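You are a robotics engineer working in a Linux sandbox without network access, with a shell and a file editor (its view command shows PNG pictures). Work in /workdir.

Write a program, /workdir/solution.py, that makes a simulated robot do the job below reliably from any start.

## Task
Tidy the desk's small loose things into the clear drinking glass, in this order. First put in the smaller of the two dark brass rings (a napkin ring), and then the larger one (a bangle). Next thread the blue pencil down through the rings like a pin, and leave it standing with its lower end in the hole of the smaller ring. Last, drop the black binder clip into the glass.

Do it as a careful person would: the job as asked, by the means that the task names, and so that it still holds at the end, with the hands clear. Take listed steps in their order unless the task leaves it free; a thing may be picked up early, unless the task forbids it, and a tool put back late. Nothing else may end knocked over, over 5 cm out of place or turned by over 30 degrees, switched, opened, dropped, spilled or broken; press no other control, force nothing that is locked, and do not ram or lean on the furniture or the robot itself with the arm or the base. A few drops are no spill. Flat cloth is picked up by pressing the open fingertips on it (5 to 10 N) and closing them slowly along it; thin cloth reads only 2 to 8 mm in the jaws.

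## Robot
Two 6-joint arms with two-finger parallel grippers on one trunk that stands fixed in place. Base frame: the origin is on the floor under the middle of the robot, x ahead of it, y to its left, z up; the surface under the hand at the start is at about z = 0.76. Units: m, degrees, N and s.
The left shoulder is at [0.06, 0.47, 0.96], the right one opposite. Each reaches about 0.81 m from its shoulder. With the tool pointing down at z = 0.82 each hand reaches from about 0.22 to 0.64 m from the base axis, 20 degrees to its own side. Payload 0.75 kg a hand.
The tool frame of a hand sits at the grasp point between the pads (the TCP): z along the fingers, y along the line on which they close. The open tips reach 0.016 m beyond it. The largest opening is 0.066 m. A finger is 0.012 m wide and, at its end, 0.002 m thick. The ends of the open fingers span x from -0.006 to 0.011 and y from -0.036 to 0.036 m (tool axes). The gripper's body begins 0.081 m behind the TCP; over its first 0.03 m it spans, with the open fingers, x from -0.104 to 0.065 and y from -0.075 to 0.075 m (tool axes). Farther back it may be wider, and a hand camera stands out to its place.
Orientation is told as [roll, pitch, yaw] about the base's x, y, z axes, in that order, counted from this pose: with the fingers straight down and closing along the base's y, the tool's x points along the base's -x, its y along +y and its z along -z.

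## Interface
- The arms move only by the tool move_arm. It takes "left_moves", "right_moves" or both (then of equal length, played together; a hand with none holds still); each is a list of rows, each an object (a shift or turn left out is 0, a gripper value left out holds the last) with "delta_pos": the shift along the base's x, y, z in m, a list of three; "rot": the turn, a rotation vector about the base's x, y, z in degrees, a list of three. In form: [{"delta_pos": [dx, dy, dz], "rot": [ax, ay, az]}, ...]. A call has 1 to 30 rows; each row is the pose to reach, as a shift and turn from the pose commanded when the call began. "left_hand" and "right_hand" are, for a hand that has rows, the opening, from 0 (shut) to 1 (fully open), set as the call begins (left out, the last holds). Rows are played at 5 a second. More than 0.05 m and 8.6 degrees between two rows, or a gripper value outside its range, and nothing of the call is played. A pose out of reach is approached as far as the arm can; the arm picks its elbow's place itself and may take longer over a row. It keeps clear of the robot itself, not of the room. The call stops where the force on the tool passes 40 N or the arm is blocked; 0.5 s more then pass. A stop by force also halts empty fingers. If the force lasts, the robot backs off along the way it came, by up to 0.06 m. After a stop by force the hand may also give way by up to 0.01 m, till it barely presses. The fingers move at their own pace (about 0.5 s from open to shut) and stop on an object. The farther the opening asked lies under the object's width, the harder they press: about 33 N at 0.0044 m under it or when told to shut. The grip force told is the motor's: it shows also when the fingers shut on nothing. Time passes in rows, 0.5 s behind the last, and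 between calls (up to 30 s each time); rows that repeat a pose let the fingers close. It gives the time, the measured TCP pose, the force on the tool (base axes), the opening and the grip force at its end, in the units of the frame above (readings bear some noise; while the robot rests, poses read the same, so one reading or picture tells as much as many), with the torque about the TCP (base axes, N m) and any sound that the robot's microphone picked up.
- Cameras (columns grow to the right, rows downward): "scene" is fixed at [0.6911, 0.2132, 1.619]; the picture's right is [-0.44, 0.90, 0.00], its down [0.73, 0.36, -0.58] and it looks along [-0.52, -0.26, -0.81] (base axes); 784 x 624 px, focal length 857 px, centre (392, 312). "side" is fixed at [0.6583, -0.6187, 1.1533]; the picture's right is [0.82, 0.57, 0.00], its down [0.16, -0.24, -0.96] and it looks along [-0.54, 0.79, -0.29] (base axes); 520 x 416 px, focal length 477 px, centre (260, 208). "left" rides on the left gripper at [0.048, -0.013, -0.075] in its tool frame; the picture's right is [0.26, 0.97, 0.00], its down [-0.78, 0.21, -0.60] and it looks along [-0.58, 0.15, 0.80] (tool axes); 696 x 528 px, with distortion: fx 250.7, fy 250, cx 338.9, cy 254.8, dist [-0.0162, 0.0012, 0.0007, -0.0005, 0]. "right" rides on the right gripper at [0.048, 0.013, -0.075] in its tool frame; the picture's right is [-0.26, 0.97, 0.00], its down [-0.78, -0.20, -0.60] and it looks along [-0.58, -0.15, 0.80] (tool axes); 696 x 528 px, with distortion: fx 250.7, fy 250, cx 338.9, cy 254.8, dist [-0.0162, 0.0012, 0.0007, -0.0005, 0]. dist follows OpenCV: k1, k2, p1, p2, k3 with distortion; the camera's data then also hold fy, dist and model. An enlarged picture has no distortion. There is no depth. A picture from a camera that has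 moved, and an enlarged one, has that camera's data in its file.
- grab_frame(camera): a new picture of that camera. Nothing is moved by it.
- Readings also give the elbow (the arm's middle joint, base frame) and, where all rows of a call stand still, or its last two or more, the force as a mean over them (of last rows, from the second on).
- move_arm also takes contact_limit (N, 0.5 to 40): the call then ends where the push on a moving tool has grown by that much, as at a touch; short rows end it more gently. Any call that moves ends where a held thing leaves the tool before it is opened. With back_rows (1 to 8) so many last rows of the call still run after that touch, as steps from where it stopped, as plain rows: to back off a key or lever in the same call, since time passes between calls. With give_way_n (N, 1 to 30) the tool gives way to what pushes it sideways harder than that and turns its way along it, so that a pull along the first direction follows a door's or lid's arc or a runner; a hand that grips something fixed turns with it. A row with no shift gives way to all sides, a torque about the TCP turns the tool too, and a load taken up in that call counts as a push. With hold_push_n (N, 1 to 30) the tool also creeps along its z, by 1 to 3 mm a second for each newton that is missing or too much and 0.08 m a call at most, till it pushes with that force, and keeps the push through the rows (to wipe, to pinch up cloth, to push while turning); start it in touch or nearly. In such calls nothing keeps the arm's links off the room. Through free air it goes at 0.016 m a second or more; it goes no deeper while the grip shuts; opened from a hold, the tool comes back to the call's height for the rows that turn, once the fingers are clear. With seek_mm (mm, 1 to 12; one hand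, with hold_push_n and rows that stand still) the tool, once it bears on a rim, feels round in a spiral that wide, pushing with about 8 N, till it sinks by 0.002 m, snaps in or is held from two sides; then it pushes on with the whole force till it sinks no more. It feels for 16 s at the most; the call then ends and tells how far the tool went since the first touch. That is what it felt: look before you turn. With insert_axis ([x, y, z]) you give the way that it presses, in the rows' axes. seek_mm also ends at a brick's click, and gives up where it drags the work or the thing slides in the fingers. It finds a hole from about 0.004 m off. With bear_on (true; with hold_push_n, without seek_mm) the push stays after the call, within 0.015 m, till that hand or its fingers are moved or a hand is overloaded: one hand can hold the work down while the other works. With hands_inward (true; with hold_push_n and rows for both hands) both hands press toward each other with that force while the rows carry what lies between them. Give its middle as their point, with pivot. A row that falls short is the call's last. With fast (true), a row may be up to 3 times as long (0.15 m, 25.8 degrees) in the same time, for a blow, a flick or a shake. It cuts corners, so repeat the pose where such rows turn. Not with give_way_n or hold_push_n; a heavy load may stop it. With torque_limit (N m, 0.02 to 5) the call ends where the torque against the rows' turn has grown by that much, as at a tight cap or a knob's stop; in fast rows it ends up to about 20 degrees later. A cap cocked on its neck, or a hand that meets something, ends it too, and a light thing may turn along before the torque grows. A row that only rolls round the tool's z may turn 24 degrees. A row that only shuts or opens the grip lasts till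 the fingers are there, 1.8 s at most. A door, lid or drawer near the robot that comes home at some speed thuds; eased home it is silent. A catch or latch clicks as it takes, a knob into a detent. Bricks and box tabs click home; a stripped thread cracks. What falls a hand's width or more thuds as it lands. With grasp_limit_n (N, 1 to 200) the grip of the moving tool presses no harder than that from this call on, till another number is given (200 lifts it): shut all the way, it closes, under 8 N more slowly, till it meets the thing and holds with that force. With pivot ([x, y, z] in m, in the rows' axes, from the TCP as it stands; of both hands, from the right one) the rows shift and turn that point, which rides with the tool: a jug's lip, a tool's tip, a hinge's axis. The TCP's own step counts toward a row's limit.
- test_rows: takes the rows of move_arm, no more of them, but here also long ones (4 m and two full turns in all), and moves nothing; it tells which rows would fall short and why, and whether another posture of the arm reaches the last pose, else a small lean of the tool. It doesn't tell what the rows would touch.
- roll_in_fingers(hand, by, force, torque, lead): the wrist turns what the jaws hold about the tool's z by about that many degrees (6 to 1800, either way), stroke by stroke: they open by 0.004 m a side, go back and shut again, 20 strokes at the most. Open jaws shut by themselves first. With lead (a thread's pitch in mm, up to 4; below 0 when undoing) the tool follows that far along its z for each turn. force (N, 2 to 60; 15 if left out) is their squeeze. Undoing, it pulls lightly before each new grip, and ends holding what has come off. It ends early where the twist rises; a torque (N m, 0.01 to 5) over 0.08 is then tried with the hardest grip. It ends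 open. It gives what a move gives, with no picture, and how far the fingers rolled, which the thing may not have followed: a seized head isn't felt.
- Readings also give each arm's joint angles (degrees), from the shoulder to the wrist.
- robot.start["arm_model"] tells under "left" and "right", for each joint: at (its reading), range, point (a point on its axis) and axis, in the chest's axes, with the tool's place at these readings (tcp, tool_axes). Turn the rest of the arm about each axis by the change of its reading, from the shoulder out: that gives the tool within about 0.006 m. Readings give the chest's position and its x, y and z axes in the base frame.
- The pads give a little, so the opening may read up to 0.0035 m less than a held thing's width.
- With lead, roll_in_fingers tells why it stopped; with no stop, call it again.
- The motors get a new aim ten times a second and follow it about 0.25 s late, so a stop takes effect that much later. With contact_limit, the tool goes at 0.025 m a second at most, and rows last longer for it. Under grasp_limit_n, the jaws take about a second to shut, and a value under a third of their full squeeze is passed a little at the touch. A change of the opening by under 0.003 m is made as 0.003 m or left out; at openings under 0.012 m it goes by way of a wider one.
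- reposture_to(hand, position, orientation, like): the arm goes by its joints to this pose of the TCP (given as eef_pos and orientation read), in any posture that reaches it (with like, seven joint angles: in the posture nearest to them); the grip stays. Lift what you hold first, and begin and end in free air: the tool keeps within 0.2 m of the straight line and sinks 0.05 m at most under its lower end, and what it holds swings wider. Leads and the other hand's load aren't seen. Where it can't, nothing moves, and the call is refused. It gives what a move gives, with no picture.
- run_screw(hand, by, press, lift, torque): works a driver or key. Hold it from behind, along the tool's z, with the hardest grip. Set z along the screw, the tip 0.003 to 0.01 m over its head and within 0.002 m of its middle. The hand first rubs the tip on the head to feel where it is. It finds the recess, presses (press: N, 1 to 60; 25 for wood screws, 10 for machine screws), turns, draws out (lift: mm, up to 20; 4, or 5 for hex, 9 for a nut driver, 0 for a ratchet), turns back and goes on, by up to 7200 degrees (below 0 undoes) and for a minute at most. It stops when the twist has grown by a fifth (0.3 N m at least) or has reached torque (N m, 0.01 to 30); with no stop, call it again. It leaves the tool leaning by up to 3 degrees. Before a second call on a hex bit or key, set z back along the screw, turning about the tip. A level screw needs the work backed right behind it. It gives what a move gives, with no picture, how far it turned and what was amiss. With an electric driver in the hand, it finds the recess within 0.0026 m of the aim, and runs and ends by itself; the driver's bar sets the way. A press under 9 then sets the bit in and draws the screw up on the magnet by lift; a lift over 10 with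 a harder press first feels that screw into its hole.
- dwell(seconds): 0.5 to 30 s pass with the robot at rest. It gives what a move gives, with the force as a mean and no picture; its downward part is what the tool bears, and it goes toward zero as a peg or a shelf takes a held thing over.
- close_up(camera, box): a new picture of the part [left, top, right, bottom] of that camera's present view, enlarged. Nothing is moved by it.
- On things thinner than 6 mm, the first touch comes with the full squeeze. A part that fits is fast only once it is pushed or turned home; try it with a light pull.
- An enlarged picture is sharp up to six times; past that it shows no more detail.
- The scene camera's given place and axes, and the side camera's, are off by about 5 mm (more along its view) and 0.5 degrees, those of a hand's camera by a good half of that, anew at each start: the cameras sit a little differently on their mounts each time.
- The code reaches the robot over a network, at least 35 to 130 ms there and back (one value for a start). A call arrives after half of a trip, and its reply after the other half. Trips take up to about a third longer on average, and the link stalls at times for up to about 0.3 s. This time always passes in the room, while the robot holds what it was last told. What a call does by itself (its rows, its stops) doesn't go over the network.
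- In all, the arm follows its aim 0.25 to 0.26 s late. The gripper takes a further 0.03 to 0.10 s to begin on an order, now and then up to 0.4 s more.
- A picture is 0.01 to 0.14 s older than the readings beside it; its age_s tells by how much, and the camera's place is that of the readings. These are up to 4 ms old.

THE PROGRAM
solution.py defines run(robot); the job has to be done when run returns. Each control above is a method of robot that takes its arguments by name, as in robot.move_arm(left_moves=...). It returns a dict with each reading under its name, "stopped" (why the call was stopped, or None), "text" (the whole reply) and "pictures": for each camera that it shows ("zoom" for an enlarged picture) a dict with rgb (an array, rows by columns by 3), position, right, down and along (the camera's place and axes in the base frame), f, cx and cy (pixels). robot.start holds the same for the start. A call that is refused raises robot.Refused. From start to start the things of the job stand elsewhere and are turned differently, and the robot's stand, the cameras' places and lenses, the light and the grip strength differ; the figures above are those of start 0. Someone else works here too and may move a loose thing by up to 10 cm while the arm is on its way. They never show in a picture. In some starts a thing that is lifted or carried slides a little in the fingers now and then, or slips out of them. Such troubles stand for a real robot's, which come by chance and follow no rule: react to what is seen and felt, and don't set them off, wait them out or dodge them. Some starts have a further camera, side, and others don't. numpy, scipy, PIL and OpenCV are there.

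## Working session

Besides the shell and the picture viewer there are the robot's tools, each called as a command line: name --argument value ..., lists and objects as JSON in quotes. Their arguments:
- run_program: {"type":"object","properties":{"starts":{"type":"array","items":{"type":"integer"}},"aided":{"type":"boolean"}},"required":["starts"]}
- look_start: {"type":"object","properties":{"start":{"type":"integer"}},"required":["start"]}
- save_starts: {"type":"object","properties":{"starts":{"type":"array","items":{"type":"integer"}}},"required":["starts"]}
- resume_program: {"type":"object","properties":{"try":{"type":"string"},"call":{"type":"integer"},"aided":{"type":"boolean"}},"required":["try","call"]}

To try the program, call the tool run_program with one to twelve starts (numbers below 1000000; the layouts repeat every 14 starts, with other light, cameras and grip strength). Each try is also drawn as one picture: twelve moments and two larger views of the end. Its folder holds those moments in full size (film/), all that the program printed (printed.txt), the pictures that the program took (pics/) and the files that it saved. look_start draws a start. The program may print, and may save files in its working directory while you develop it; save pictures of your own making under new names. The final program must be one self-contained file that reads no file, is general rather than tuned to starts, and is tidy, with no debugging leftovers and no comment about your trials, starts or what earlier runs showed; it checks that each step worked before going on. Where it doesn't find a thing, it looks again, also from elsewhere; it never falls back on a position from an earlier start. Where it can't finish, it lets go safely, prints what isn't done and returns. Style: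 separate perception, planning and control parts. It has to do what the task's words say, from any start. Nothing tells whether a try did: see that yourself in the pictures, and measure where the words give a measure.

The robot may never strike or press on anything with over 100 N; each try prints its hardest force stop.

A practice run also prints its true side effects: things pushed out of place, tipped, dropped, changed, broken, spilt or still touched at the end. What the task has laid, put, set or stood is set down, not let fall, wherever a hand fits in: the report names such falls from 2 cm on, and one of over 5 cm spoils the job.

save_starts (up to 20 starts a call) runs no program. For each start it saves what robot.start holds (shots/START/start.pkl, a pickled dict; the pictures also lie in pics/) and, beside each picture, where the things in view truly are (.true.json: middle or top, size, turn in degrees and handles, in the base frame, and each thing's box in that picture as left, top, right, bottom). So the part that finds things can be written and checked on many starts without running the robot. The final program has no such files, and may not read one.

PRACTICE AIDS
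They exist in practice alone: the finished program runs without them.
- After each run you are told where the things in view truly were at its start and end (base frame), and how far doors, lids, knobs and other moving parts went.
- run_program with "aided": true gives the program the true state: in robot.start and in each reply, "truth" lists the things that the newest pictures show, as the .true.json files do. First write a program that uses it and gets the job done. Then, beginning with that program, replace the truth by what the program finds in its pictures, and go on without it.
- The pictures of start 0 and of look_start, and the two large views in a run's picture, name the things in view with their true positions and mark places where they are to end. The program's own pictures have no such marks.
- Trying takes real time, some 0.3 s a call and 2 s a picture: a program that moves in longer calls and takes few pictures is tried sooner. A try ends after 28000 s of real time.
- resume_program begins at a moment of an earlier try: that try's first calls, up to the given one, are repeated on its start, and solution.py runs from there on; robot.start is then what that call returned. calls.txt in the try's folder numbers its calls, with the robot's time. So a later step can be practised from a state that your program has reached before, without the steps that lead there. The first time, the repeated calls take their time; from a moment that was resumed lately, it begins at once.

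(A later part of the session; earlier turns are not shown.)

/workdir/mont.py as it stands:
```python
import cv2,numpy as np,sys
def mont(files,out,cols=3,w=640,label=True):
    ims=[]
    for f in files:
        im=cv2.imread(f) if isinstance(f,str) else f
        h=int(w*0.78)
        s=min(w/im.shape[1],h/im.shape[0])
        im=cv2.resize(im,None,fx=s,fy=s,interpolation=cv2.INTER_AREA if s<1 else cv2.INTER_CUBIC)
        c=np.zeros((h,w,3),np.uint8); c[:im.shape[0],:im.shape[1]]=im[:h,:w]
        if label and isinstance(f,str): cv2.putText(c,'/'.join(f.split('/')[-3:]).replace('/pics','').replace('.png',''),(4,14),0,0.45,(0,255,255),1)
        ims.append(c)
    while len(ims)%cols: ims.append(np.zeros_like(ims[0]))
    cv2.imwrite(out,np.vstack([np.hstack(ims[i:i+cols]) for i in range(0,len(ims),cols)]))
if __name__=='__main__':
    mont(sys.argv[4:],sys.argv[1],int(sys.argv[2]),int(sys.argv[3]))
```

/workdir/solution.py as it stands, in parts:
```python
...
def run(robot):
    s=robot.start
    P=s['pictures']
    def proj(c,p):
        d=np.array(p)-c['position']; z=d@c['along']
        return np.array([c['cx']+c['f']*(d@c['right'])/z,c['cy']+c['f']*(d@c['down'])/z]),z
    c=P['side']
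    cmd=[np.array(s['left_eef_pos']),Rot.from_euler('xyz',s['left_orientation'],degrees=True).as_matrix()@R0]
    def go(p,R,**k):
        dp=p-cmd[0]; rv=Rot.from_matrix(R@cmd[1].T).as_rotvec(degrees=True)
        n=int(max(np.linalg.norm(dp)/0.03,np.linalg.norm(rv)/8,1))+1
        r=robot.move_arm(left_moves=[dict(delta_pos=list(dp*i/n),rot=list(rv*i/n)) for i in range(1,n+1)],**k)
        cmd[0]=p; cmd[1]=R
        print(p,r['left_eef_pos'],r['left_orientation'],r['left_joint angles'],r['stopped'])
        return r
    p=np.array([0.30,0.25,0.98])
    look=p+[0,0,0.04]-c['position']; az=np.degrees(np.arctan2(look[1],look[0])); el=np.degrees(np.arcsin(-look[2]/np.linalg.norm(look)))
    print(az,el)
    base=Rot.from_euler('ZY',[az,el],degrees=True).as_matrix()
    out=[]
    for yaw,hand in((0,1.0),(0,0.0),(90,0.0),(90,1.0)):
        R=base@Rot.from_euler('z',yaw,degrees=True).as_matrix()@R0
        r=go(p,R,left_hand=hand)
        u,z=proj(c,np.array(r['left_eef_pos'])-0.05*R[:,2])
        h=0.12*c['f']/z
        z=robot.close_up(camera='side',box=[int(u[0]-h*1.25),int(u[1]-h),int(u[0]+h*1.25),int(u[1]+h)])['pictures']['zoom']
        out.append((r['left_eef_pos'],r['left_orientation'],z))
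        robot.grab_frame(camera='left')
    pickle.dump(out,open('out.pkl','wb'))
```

run_program --starts '[4]' --aided true

```text
start 4: the program crashed; ended at 2 s after 2 calls; force stops 0; side effects: none; picture: runs/003_start4/film.png
truly, at the start (base frame, m): napkin ring middle [0.333, -0.12, 0.766], turned -119.0 degrees; tumbler middle [0.33, 0.1, 0.806], turned -90.0 degrees; brass bangle middle [0.37, -0.009, 0.766], turned -115.0 degrees; pencil middle [0.314, 0.17, 0.764], turned 174.0 degrees; binder clip middle [0.472, -0.007, 0.768], turned 180.0 degrees; letter middle [0.41, -0.345, 0.787], its own corners [[0.273, -0.268, 0.79], [0.301, -0.455, 0.77], [0.547, -0.422, 0.789], [0.518, -0.235, 0.766]], 100% lying open; stapled manual middle [0.425, -0.31, 0.763], turned -82.0 degrees; lid middle [0.575, 0.13, 0.844], turned -90.0 degrees; lid middle [0.54, 0.07, 0.799], turned -90.0 degrees; usb stick middle [0.54, -0.1, 0.764], turned -20.0 degrees; monitor middle [0.7, -0.115, 0.975], turned -88.0 degrees; vitamin bottle middle [0.575, 0.13, 0.804], turned -90.0 degrees; balm jar middle [0.54, 0.07, 0.781], turned -90.0 degrees; keyboard middle [0.445, -0.425, 0.778], turned -52.0 degrees; lid middle [0.67, 0.19, 0.879], turned -90.0 degrees; file folder middle [0.55, 0.402, 0.798], turned 58.0 degrees
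truly, at the end (base frame, m): napkin ring middle [0.333, -0.12, 0.766], turned -119.0 degrees; tumbler middle [0.33, 0.1, 0.806], turned -90.0 degrees; brass bangle middle [0.37, -0.009, 0.766], turned -115.0 degrees; pencil middle [0.314, 0.17, 0.764], turned 174.0 degrees; binder clip middle [0.472, -0.007, 0.768], turned 180.0 degrees; lid middle [0.575, 0.13, 0.844], turned -90.0 degrees; letter middle [0.41, -0.345, 0.787], its own corners [[0.273, -0.268, 0.79], [0.301, -0.455, 0.77], [0.547, -0.422, 0.789], [0.518, -0.235, 0.766]], 100% lying open; stapled manual middle [0.425, -0.31, 0.763], turned -82.0 degrees; stapled report middle [0.5, 0.42, 0.773], turned -70.0 degrees; file folder middle [0.51, 0.426, 0.781], turned 14.0 degrees; file folder middle [0.47, 0.45, 0.764], turned -30.0 degrees; file folder middle [0.55, 0.402, 0.798], turned 58.0 degrees; lid middle [0.54, 0.07, 0.799], turned -90.0 degrees; vitamin bottle middle [0.575, 0.13, 0.804], turned -90.0 degrees; letter middle [0.55, 0.42, 0.803], its own corners [[0.374, 0.413, 0.803], [0.513, 0.248, 0.803], [0.726, 0.427, 0.803], [0.588, 0.592, 0.803]], 100% lying open; stapled report middle [0.54, 0.42, 0.79], turned -30.0 degrees
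-29.35433456620602 23.1685879533786
[0.3  0.25 0.98] [0.2998, 0.2481, 0.9885] [-0.9, 21.8, -29.0] [39.8, 9.4, 0.0, 94.6, 4.9, 97.4, 10.6] None
Traceback (most recent call last):
  File "solution.py", line 29, in run
    z=robot.close_up(camera='side',box=[int(u[0]-h*1.25),int(u[1]-h),int(u[0]+h*1.25),int(u[1]+h)])['pictures']['zoom']
      ~~~~~~~~~~~~~~^^^^^^^^^^^^^^^^^^^^^^^^^^^^^^^^^^^^^^^^^^^^^^^^^^^^^^^^^^^^^^^^^^^^^^^^^^^^^^^
Refused: -91 is not a number from 0 to 520
```

```bash
cd /workdir; sed -i 's/p=np.array(\[0.30,0.25,0.98\])/p=np.array([0.27,0.12,0.97])/; s/box=\[int(u\[0\]-h\*1.25),int(u\[1\]-h),int(u\[0\]+h\*1.25),int(u\[1\]+h)\]/box=[max(0,int(u[0]-h*1.25)),max(0,int(u[1]-h)),int(u[0]+h*1.25),int(u[1]+h)]/' solution.py
```

```text
(no output)
```

run_program --starts '[4]' --aided true

```text
start 4: the program ran to its end; ended at 9 s after 12 calls; force stops 0; side effects: none; picture: runs/004_start4/film.png
truly, at the start (base frame, m): napkin ring middle [0.333, -0.12, 0.766], turned -119.0 degrees; tumbler middle [0.33, 0.1, 0.806], turned -90.0 degrees; brass bangle middle [0.37, -0.009, 0.766], turned -115.0 degrees; pencil middle [0.314, 0.17, 0.764], turned 174.0 degrees; binder clip middle [0.472, -0.007, 0.768], turned 180.0 degrees; letter middle [0.41, -0.345, 0.787], its own corners [[0.273, -0.268, 0.79], [0.301, -0.455, 0.77], [0.547, -0.422, 0.789], [0.518, -0.235, 0.766]], 100% lying open; stapled manual middle [0.425, -0.31, 0.763], turned -82.0 degrees; lid middle [0.575, 0.13, 0.844], turned -90.0 degrees; lid middle [0.54, 0.07, 0.799], turned -90.0 degrees; usb stick middle [0.54, -0.1, 0.764], turned -20.0 degrees; monitor middle [0.7, -0.115, 0.975], turned -88.0 degrees; vitamin bottle middle [0.575, 0.13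, 0.804], turned -90.0 degrees; balm jar middle [0.54, 0.07, 0.781], turned -90.0 degrees; keyboard middle [0.445, -0.425, 0.778], turned -52.0 degrees; lid middle [0.67, 0.19, 0.879], turned -90.0 degrees; file folder middle [0.55, 0.402, 0.798], turned 58.0 degrees
truly, at the end (base frame, m): napkin ring middle [0.333, -0.12, 0.766], turned -119.0 degrees; tumbler middle [0.33, 0.1, 0.806], turned -90.0 degrees; brass bangle middle [0.37, -0.009, 0.766], turned -115.0 degrees; pencil middle [0.314, 0.17, 0.764], turned 174.0 degrees; binder clip middle [0.472, -0.007, 0.768], turned 180.0 degrees; lid middle [0.54, 0.07, 0.799], turned -90.0 degrees; lid middle [0.575, 0.13, 0.844], turned -90.0 degrees; letter middle [0.41, -0.345, 0.787], its own corners [[0.273, -0.268, 0.79], [0.301, -0.455, 0.77], [0.547, -0.422, 0.789], [0.518, -0.235, 0.766]], 100% lying open; balm jar middle [0.54, 0.07, 0.781], turned -90.0 degrees; stapled manual middle [0.425, -0.31, 0.763], turned -82.0 degrees; vitamin bottle middle [0.575, 0.13, 0.804], turned -90.0 degrees; usb stick middle [0.54, -0.1, 0.764], turned -20.0 degrees; monitor middle [0.7, -0.115, 0.975], turned -88.0 degrees; keyboard middle [0.445, -0.425, 0.778], turned -52.0 degrees; lid middle [0.67, 0.19, 0.879], turned -90.0 degrees; glasses case middle [0.65, 0.07, 0.78], turned -80.0 degrees
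-41.69151331263341 22.191424869025056
[0.27 0.12 0.97] [0.2687, 0.1242, 0.9735] [-0.6, 21.8, -41.0] [55.9, 24.5, 0.0, 74.9, 6.2, 101.6, 15.1] None
[0.27 0.12 0.97] [0.2681, 0.1232, 0.9726] [-0.6, 22.2, -41.4] [56.0, 25.0, 0.0, 74.5, 6.2, 101.9, 14.8] None
[0.27 0.12 0.97] [0.2684, 0.1224, 0.9728] [21.9, -0.5, 47.8] [56.6, 25.1, 0.0, 74.1, 5.0, 102.1, 104.6] None
[0.27 0.12 0.97] [0.2683, 0.1224, 0.9728] [22.1, -0.6, 47.9] [56.6, 25.3, 0.0, 73.9, 5.0, 102.3, 104.7] None
```

```bash
cd /workdir; python3 - <<'E'
import pickle,numpy as np,cv2
from scipy.spatial.transform import Rotation as Rot
from mont import mont
R0=np.diag([-1.,1,-1])
out=pickle.load(open('runs/004_start4/out.pkl','rb'))
ims=[]
for k,(p,o,c) in enumerate(out):
    R=Rot.from_euler('xyz',o,degrees=True).as_matrix()@R0
    a=R[:,1] if k<2 else R[:,0]
    s=0.0003
    U,V=np.meshgrid(np.arange(-0.12,0.12,s),np.arange(-0.16,0.04,s))
    P=np.array(p)+U[...,None]*a+V[...,None]*R[:,2]
    d=P-c['position']; z=d@c['along']
    mx=c['cx']+c['f']*(d@c['right'])/z; my=c['cy']+c['f']*(d@c['down'])/z
    im=cv2.remap(c['rgb'][...,::-1].copy(),mx.astype('f4'),my.astype('f4'),cv2.INTER_CUBIC)
    im=(255*(im/255.)**0.6).astype(np.uint8)
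    for u in np.arange(-0.12,0.121,0.02):
        x=int((u+0.12)/s); cv2.line(im,(x,0),(x,700),(0,255,255) if abs(u)<1e-6 else (0,140,0),1); cv2.putText(im,'%d'%round(u*1000),(x+2,12),0,0.4,(0,255,255))
    for v in np.arange(-0.16,0.041,0.02):
        y=int((v+0.16)/s); cv2.line(im,(0,y),(800,y),(0,255,255) if abs(v)<1e-6 else (0,140,0),1); cv2.putText(im,'%d'%round(v*1000),(2,y-2),0,0.4,(0,255,255))
    ims.append(im)
cv2.imwrite('v/a.png',np.vstack([np.hstack(ims[:2]),np.hstack(ims[2:])]))
E
```

```text
(no output)
```

View /workdir/v/a.png

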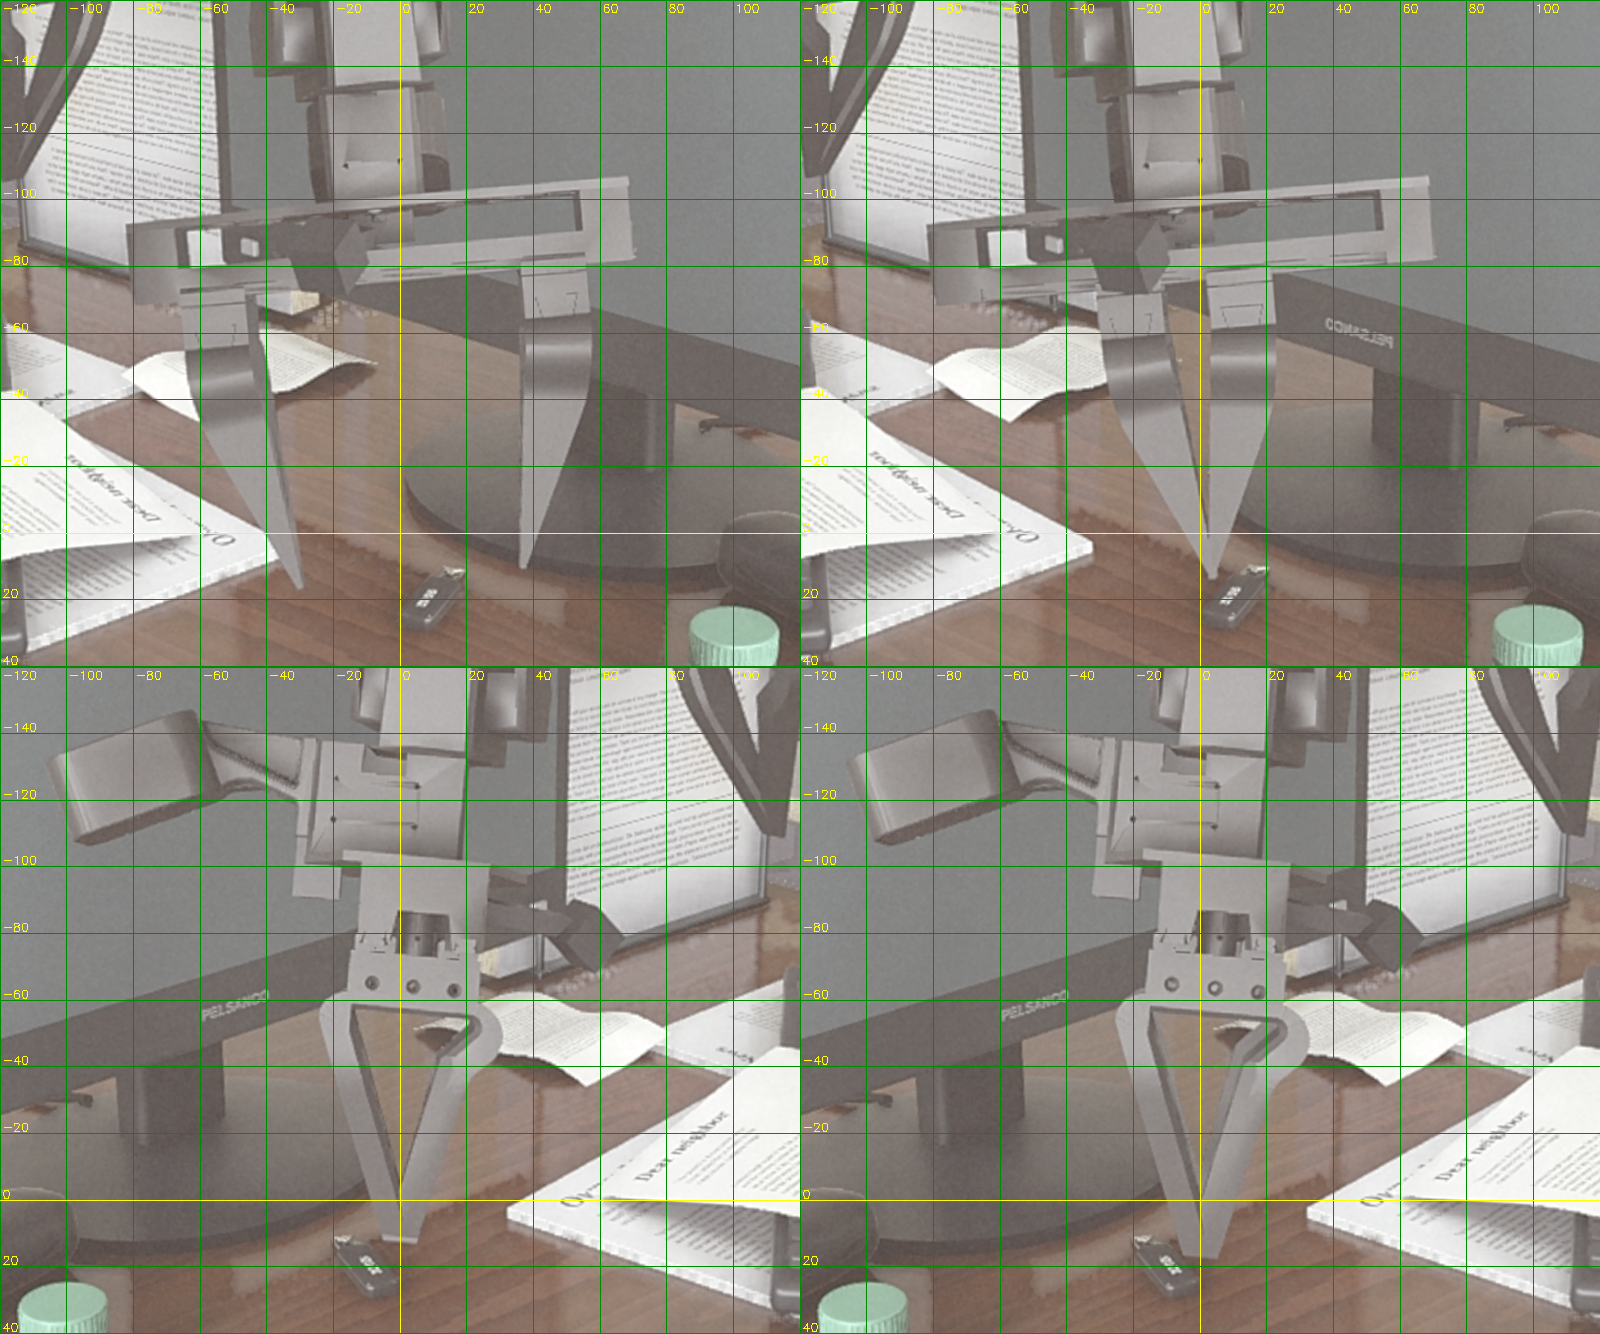

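```bash
mkdir -p /workdir/dev; cd /workdir; cat > dev/lib0.py <<'E'
import numpy as np, cv2
from scipy.spatial.transform import Rotation as Rot
R0=np.diag([-1.,1,-1])
def rotv(v,deg=None):
    v=np.array(v,float)
    if deg is not None: v=v/np.linalg.norm(v)*deg
    return Rot.from_rotvec(v,degrees=True).as_matrix()
def unit(v): v=np.array(v,float); return v/np.linalg.norm(v)
class Arm:
    def __init__(s,robot,side):
        s.robot=robot; s.side=side; s.r=robot.start
    @property
    def p(s): return np.array(s.r[s.side+'_eef_pos'])
    @property
    def R(s): return Rot.from_euler('xyz',s.r[s.side+'_orientation'],degrees=True).as_matrix()@R0
    @property
    def F(s): return np.array(s.r[s.side+'_wrist_force'])
    @property
    def gap(s): return s.r[s.side+'_finger_gap']
    def rows(s,rows,hand=None,**k):
        k[s.side+'_moves']=[dict(delta_pos=[float(x) for x in a],rot=[float(x) for x in b]) for a,b in rows]
        if hand is not None: k[s.side+'_hand']=float(hand)
        s.r=s.robot.move_arm(**k); return s.r
    def by(s,dp,rv=(0,0,0),step=0.03,hold=0,**k):
        dp=np.array(dp,float); rv=np.array(rv,float)
        n=min(30-hold,int(max(np.linalg.norm(dp)/step,np.linalg.norm(rv)/7))+1)
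        return s.rows([(dp*i/n,rv*i/n) for i in range(1,n+1)]+[(dp,rv)]*hold,**k)
    def go(s,p,R=None,**k):
        rv=np.zeros(3) if R is None else Rot.from_matrix(R@s.R.T).as_rotvec(degrees=True)
        return s.by(np.array(p)-s.p,rv,**k)
    def settle(s,p,R=None,n=3,tol=0.001):
        for i in range(n):
            if i and np.linalg.norm(s.p-p)<tol: break
            s.go(p,R)
    def grip(s,gap,**k): return s.rows([((0,0,0),(0,0,0))]*2,hand=np.clip(gap/0.066,0,1),**k)
    def say(s,t=''):
        r=s.r; d=s.side
        print(t,r[d+'_eef_pos'],r[d+'_orientation'],'F',r[d+'_wrist_force'],'gap',r[d+'_finger_gap'],r[d+'_finger_force'],r['stopped'] or '',[l for l in r['text'].split('\n') if not l.startswith(('left','right','chest','clock'))])
def thing(r,n):
    for t in r['truth']:
        if t['name']==n: return t
E
cat > solution.py <<'E'
import sys; sys.path.insert(0,'/workdir/dev')
from lib0 import *
def run(robot):
    L=Arm(robot,'left'); Rr=Arm(robot,'right')
    Rr.go([0.25,-0.3,1.05])
    b=np.array(thing(robot.start,'brass bangle')['centre'])
    L.go(b+[0,0,0.2],R0); L.say()
    L.go(b+[0,0,0.06],R0,hand=0.3); L.say()
    print('target',b+[0,0,0.06])
    for i in range(3):
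        L.go(b+[0,0,0.06],R0); L.say()
    robot.grab_frame(camera='left')
    for ax in range(3):
      for sg in (1,-1):
        for i in range(5):
            d=np.zeros(3); d[ax]=0.001*sg
            p=L.p; L.by(d); print(ax,sg,np.round((L.p-p)*1000,1),L.F)
    L.go(b+[0,0,0.03],R0); L.go(b+[0,0,0.03],R0); L.say()
    robot.grab_frame(camera='left')
    for i in range(14):
        L.by([0,0,-0.002]); L.say('down')
    robot.grab_frame(camera='left')
    L.by([0,0,0.004]); L.say('up')
    for g in (0.03,0.036,0.04,0.044):
        L.grip(g); L.say('open')
    L.by([0,0,0.05],step=0.01); L.say('lift')
    r=robot.grab_frame(camera='left'); print(thing(r,'brass bangle'))
    L.by([0,0,0.05],step=0.01); L.say('lift')
    r=robot.grab_frame(camera='side'); print(thing(r,'brass bangle'))
E
```

```text
(no output)
```

run_program --starts '[4]' --aided true

```text
start 4: the program ran to its end; ended at 66 s after 64 calls; force stops 0; side effects: jewel is still touched; picture: runs/005_start4/film.png
truly, at the start (base frame, m): napkin ring middle [0.333, -0.12, 0.766], turned -119.0 degrees; tumbler middle [0.33, 0.1, 0.806], turned -90.0 degrees; brass bangle middle [0.37, -0.009, 0.766], turned -115.0 degrees; pencil middle [0.314, 0.17, 0.764], turned 174.0 degrees; binder clip middle [0.472, -0.007, 0.768], turned 180.0 degrees; letter middle [0.41, -0.345, 0.787], its own corners [[0.273, -0.268, 0.79], [0.301, -0.455, 0.77], [0.547, -0.422, 0.789], [0.518, -0.235, 0.766]], 100% lying open; stapled manual middle [0.425, -0.31, 0.763], turned -82.0 degrees; lid middle [0.575, 0.13, 0.844], turned -90.0 degrees; lid middle [0.54, 0.07, 0.799], turned -90.0 degrees; usb stick middle [0.54, -0.1, 0.764], turned -20.0 degrees; monitor middle [0.7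, -0.115, 0.975], turned -88.0 degrees; vitamin bottle middle [0.575, 0.13, 0.804], turned -90.0 degrees; balm jar middle [0.54, 0.07, 0.781], turned -90.0 degrees; keyboard middle [0.445, -0.425, 0.778], turned -52.0 degrees; lid middle [0.67, 0.19, 0.879], turned -90.0 degrees; file folder middle [0.55, 0.402, 0.798], turned 58.0 degrees
truly, at the end (base frame, m): napkin ring middle [0.333, -0.12, 0.766], turned -119.0 degrees; tumbler middle [0.33, 0.1, 0.806], turned -90.0 degrees; brass bangle middle [0.364, -0.009, 0.825], turned -111.0 degrees; pencil middle [0.314, 0.17, 0.764], turned 174.0 degrees; binder clip middle [0.472, -0.007, 0.768], turned 180.0 degrees; lid middle [0.54, 0.07, 0.799], turned -90.0 degrees; balm jar middle [0.54, 0.07, 0.781], turned -90.0 degrees; usb stick middle [0.54, -0.1, 0.764], turned -20.0 degrees; lid middle [0.575, 0.13, 0.844], turned -90.0 degrees; vitamin bottle middle [0.575, 0.13, 0.804], turned -90.0 degrees; glasses case middle [0.65, 0.07, 0.78], turned -80.0 degrees; letter middle [0.41, -0.345, 0.787], its own corners [[0.273, -0.268, 0.79], [0.301, -0.455, 0.77], [0.547, -0.422, 0.789], [0.518, -0.235, 0.766]], 100% lying open; stapled manual middle [0.425, -0.31, 0.763], turned -82.0 degrees; keyboard middle [0.445, -0.425, 0.778], turned -52.0 degrees; ink bottle middle [0.67, 0.19, 0.821], turned -90.0 degrees; monitor middle [0.7, -0.115, 0.975], turned -88.0 degrees
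truly, parts that move: keyboard enter key slides from 0 (shut) to 3 (open) mm: -0 at the start, -0 to -0 on the way, -0 at the end
 10.  -3.6]
2 1 [ 0.  -0.2  1.1] [-9.8 16.9 -3.5]
2 1 [ 0.2 -0.3  1.3] [-10.9  17.5  -3.8]
2 -1 [ 0.  -0.2  0.3] [ 0.   1.3 -1.7]
2 -1 [0.  0.  0.1] [-0.6 -0.1 -0.7]
2 -1 [ 0.  -0.1  0. ] [ 1.7 -2.1  0.7]
2 -1 [-0.1 -0.2  0. ] [ 3.7 -2.2  0.6]
2 -1 [ 0.  -0.2  0. ] [-1.8  4.7  0.8]
 [0.3698, -0.009, 0.796] [-0.3, -0.1, -0.1] F [3.7, -5.8, 4.6] gap 0.0196 0.0  []
down [0.3697, -0.0088, 0.7937] [-0.3, -0.1, -0.1] F [2.7, -4.0, 5.8] gap 0.0196 0.0  []
down [0.3689, -0.0081, 0.7907] [-0.2, 0.0, -0.1] F [3.9, -7.3, 5.6] gap 0.0196 0.0  []
down [0.3689, -0.0077, 0.7887] [-0.1, 0.0, -0.1] F [-2.3, 3.2, 5.0] gap 0.0196 0.0  []
down [0.3691, -0.0083, 0.7877] [-0.3, -0.1, -0.1] F [2.1, -5.0, 5.4] gap 0.0196 0.1  []
down [0.3692, -0.0083, 0.7862] [-0.3, -0.1, -0.1] F [1.9, -2.9, 5.7] gap 0.0196 0.0  []
down [0.3693, -0.0084, 0.7839] [-0.3, -0.1, -0.1] F [1.4, -3.7, 5.6] gap 0.0196 0.1  []
down [0.3692, -0.0083, 0.7821] [-0.3, -0.1, -0.1] F [1.3, -1.9, 5.2] gap 0.0196 0.0  []
down [0.3692, -0.0085, 0.7812] [-0.3, -0.1, -0.1] F [0.8, -1.5, 7.1] gap 0.0195 0.0  []
down [0.3699, -0.0083, 0.7802] [-0.4, -0.2, -0.1] F [0.2, 0.5, 7.7] gap 0.0195 0.0  []
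down [0.3705, -0.0087, 0.7793] [-0.6, -0.3, 0.0] F [4.0, -7.1, 11.3] gap 0.0193 0.1  []
down [0.3705, -0.0087, 0.7793] [-0.6, -0.3, 0.0] F [-2.2, 4.2, 10.8] gap 0.0193 0.1  []
down [0.3706, -0.0089, 0.7792] [-0.6, -0.3, -0.1] F [-2.0, 3.2, 13.8] gap 0.0191 0.0  []
down [0.3709, -0.0093, 0.779] [-0.7, -0.4, -0.2] F [4.6, -5.9, 16.4] gap 0.0183 0.0  []
down [0.3709, -0.0094, 0.779] [-0.8, -0.4, -0.2] F [0.7, -3.0, 18.0] gap 0.0181 0.1  []
up [0.3709, -0.0094, 0.779] [-0.8, -0.4, -0.2] F [-1.3, 1.3, 13.3] gap 0.0181 0.1  []
open [0.371, -0.0079, 0.7794] [-0.5, -0.3, -0.3] F [-1.9, 3.4, 14.6] gap 0.0281 0.0  []
open [0.3714, -0.0066, 0.7795] [-0.2, -0.2, -0.2] F [-12.7, 22.1, 12.4] gap 0.0343 0.0  []
open [0.3722, -0.0072, 0.7794] [-0.4, -0.4, 0.0] F [-1.8, 4.6, 14.0] gap 0.0354 0.1  []
open [0.3722, -0.0077, 0.7796] [-0.4, -0.5, 0.0] F [-10.3, 17.7, 12.2] gap 0.0354 0.0  []
lift [0.3651, 0.0009, 0.7897] [2.5, 1.6, 0.2] F [1.4, -1.5, -9.9] gap 0.0355 0.2  []
{'name': 'brass bangle', 'centre': [0.362, -0.007, 0.777], 'size': [0.077, 0.077, 0.017], 'yaw': -112.0, 'tilt': 3, 'foot_top_z': [0.765, 0.788]}
lift [0.3669, -0.002, 0.8387] [2.5, 1.6, 0.2] F [-0.9, 2.1, -9.5] gap 0.0355 0.0  []
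{'name': 'brass bangle', 'centre': [0.364, -0.009, 0.825], 'size': [0.077, 0.077, 0.017], 'yaw': -111.0, 'tilt': 3, 'foot_top_z': [0.813, 0.837]}
```

```bash
cd /workdir; head -36 runs/005_start4/printed.txt; python3 mont.py v/a.png 3 690 $(ls runs/005_start4/pics/*.png | tail -5) runs/005_start4/film/11*
```

```text
 [0.3699, -0.006, 0.9664] [0.0, -0.1, -0.1] F [-13.9, 20.6, -5.7] gap 0.066 0.0  []
 [0.3701, -0.01, 0.8312] [-0.6, -0.4, -0.2] F [4.4, -4.7, 5.6] gap 0.0196 0.0  []
target [ 0.37  -0.009  0.826]
 [0.3681, -0.0073, 0.8202] [0.7, 0.4, 0.2] F [-14.7, 23.6, 0.5] gap 0.0196 0.0  []
 [0.3685, -0.0079, 0.8203] [0.5, 0.3, 0.2] F [-5.8, 9.1, -0.3] gap 0.0196 0.0  []
 [0.3696, -0.0093, 0.8238] [0.3, 0.1, -0.2] F [-13.3, 19.5, -2.0] gap 0.0196 0.0  []
0 1 [ 0.2 -0.1  0.1] [-4.9  6.9 -0.9]
0 1 [ 0.8 -0.8  1.3] [-14.5  20.9  -0.8]
0 1 [ 0.9 -0.3  1. ] [-15.1  22.8  -1.5]
0 1 [1.6 0.2 1.5] [-16.4  22.8  -1.9]
0 1 [0.6 0.5 0.2] [-13.4  22.1  -1.3]
0 -1 [ 0.1 -0.1  0.1] [-14.2  19.9  -0.7]
0 -1 [0.1 0.  0. ] [-0.3  1.3  1.6]
0 -1 [ 0.   0.  -0.1] [-1.6  3.3  1.7]
0 -1 [-0.8 -0.4 -0.8] [  8.7 -13.3   3.5]
0 -1 [-1.4  0.2 -1. ] [  9.8 -14.6   2.6]
1 1 [-0.6  1.2 -2.9] [ 11.4 -16.8   1.3]
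1 1 [-1.   1.2 -2.4] [ 13.3 -19.    0.3]
1 1 [-0.3  0.9 -1.6] [ 12.6 -19.8   0.6]
1 1 [-1.3  1.6 -3.4] [ 14.8 -23.4  -0.3]
1 1 [-0.4  1.  -1.8] [ 15.3 -24.8  -2.3]
1 -1 [0.  0.1 0.1] [ 5.1 -7.8 -3.7]
1 -1 [ 0.2 -0.5  0.6] [-6.7 11.3 -5.5]
1 -1 [ 0.3 -0.1  0.4] [-6.8 11.8 -5.3]
1 -1 [ 1.  -1.6  3.3] [-9.  14.6 -3.6]
1 -1 [ 0.5 -1.2  2.5] [-11.2  17.3  -3.5]
2 1 [0.3 0.  1.3] [-11.9  17.6  -3.5]
2 1 [ 0.2 -0.3  0.3] [-3.5  6.3 -2.5]
2 1 [-0.3  0.3  0.2] [-6.1 10.  -3.6]
2 1 [ 0.  -0.2  1.1] [-9.8 16.9 -3.5]
2 1 [ 0.2 -0.3  1.3] [-10.9  17.5  -3.8]
2 -1 [ 0.  -0.2  0.3] [ 0.   1.3 -1.7]
2 -1 [0.  0.  0.1] [-0.6 -0.1 -0.7]
2 -1 [ 0.  -0.1  0. ] [ 1.7 -2.1  0.7]
2 -1 [-0.1 -0.2  0. ] [ 3.7 -2.2  0.6]
2 -1 [ 0.  -0.2  0. ] [-1.8  4.7  0.8]
```

View /workdir/v/a.png

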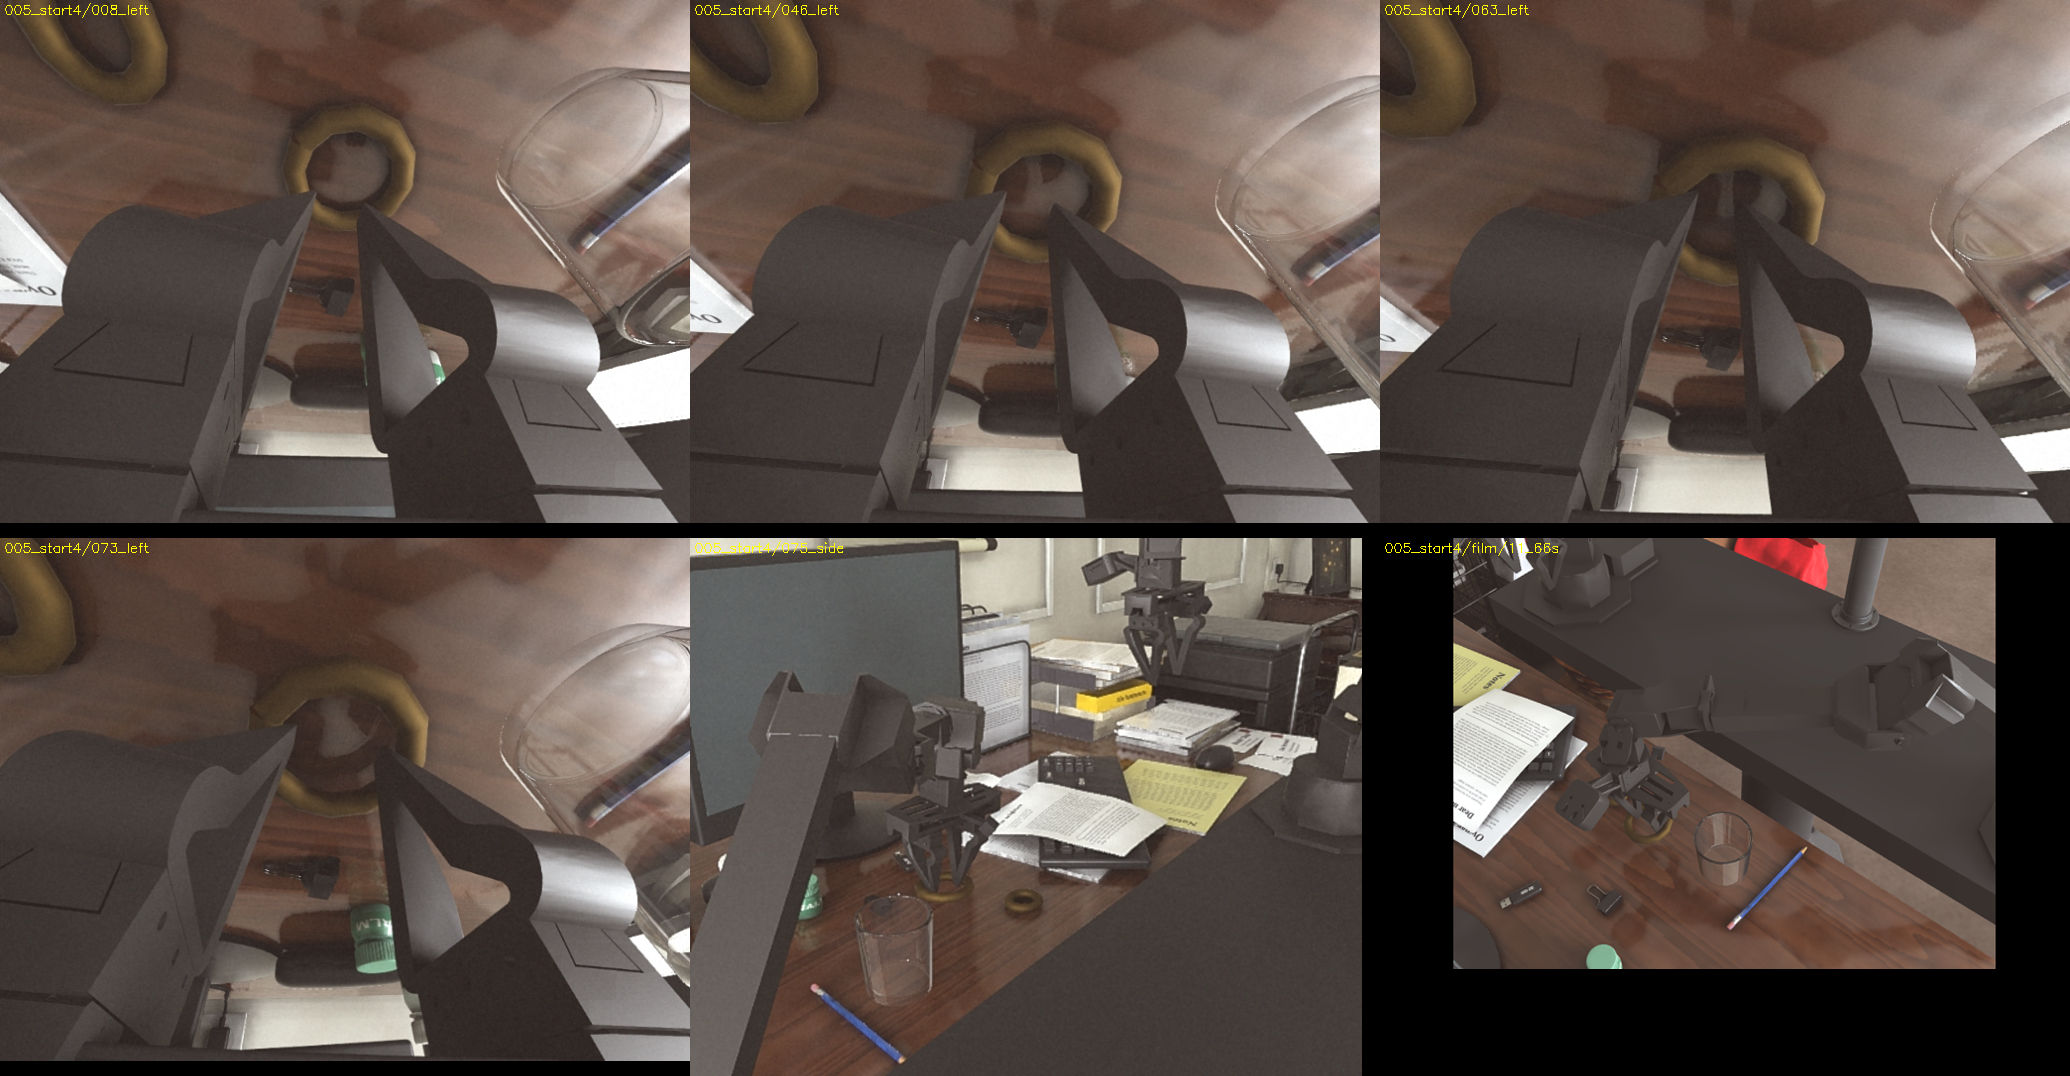

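```bash
cd /workdir; cat > dev/kin0.py <<'E'
from lib0 import *
T=np.array([[0,0,1.],[0,1,0],[-1,0,0]])
def rx(a): return rotv([a,0,0])
def ry(a): return rotv([0,a,0])
def rz(a): return rotv([0,0,a])
UP=np.hypot(0.3,0.06); OFF=np.degrees(np.arctan2(0.06,0.3)); FORE=0.3; TOOL=0.1997
def sh(side): return np.array([0.06,0.47 if side=='left' else -0.47,0.96])
def fk(side,q):
    A=rz(q[0]); e=sh(side)+A@ry(q[1]+OFF)@[0,0,UP]
    B=A@ry(q[1]+q[2]-90); w=e+B[:,0]*FORE
    C=B@rx(q[3])@ry(q[4])@rx(q[5])
    return w+C[:,0]*TOOL,C@T
def ik(side,p,R):
    w=p-R[:,2]*TOOL-sh(side)
    a=np.degrees(np.arctan2(w[1],w[0])); r=np.hypot(w[0],w[1]); d=np.linalg.norm(w)
    if d>UP+FORE: return None
    al=np.degrees(np.arccos((UP**2+d*d-FORE**2)/(2*UP*d))); inner=np.degrees(np.arccos((UP**2+FORE**2-d*d)/(2*UP*FORE)))
    s=np.degrees(np.arctan2(r,w[2]))-al-OFF; e=180-inner+OFF
    C=(rz(a)@ry(s+e-90)).T@R@T.T
    return np.array([a,s,e,np.degrees(np.arctan2(C[1,0],-C[2,0])),np.degrees(np.arccos(C[0,0])),np.degrees(np.arctan2(C[0,1],C[0,2]))])
class JArm(Arm):
    def __init__(s,robot,side):
        super().__init__(robot,side); s.c=s.q.copy()
    @property
    def q(s): return ik(s.side,s.p,s.R)
    def jgo(s,c,step=0.03,hold=0,**k):
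        p0,Ra=fk(s.side,s.c); p1,Rb=fk(s.side,c)
        n=min(30-hold,int(max(np.linalg.norm(p1-p0)/step,np.abs(c-s.c).sum()/7))+1)
        rows=[]
        for i in list(range(1,n+1))+[n]*hold:
            p,R=fk(s.side,s.c+(c-s.c)*i/n); rows.append((p-p0,Rot.from_matrix(R@Ra.T).as_rotvec(degrees=True)))
        s.rows(rows,**k); s.c=np.array(c,float)
E
cat > solution.py <<'E'
import sys; sys.path.insert(0,'/workdir/dev')
from kin0 import *
np.set_printoptions(precision=2,suppress=True,linewidth=200)
def run(robot):
    L=JArm(robot,'left'); Rr=JArm(robot,'right')
    print(L.q,L.r['left_joint angles']); print(Rr.q,L.r['right_joint angles'])
    Rr.jgo(ik('right',np.array([0.25,-0.35,1.05]),R0))
    for p,R in (([0.37,0.0,0.92],R0),([0.3,0.2,0.92],R0),([0.33,0.1,0.95],ry(-40)@R0)):
        q=ik('left',np.array(p),R); L.jgo(q); print('at',q,L.q,L.r['left_joint angles'])
        for d,st in ((4,0.03),(-4,0.03),(-4,0.03),(2,.03),(2,.03),(1,.03),(1,.03),(1,.03),(0.3,.03),(0.3,.03),(-8,0.005)):
            q0=L.q; L.jgo(L.c+d*np.array([1,0.5,-1,1,1,1]),step=st); print(d,'moved',L.q-q0,'lag',L.c-L.q,L.F,L.r['left_moment'])
        q0=L.q; L.r=robot.dwell(seconds=3); print('dwell',L.q-q0)
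E
```

```text
(no output)
```

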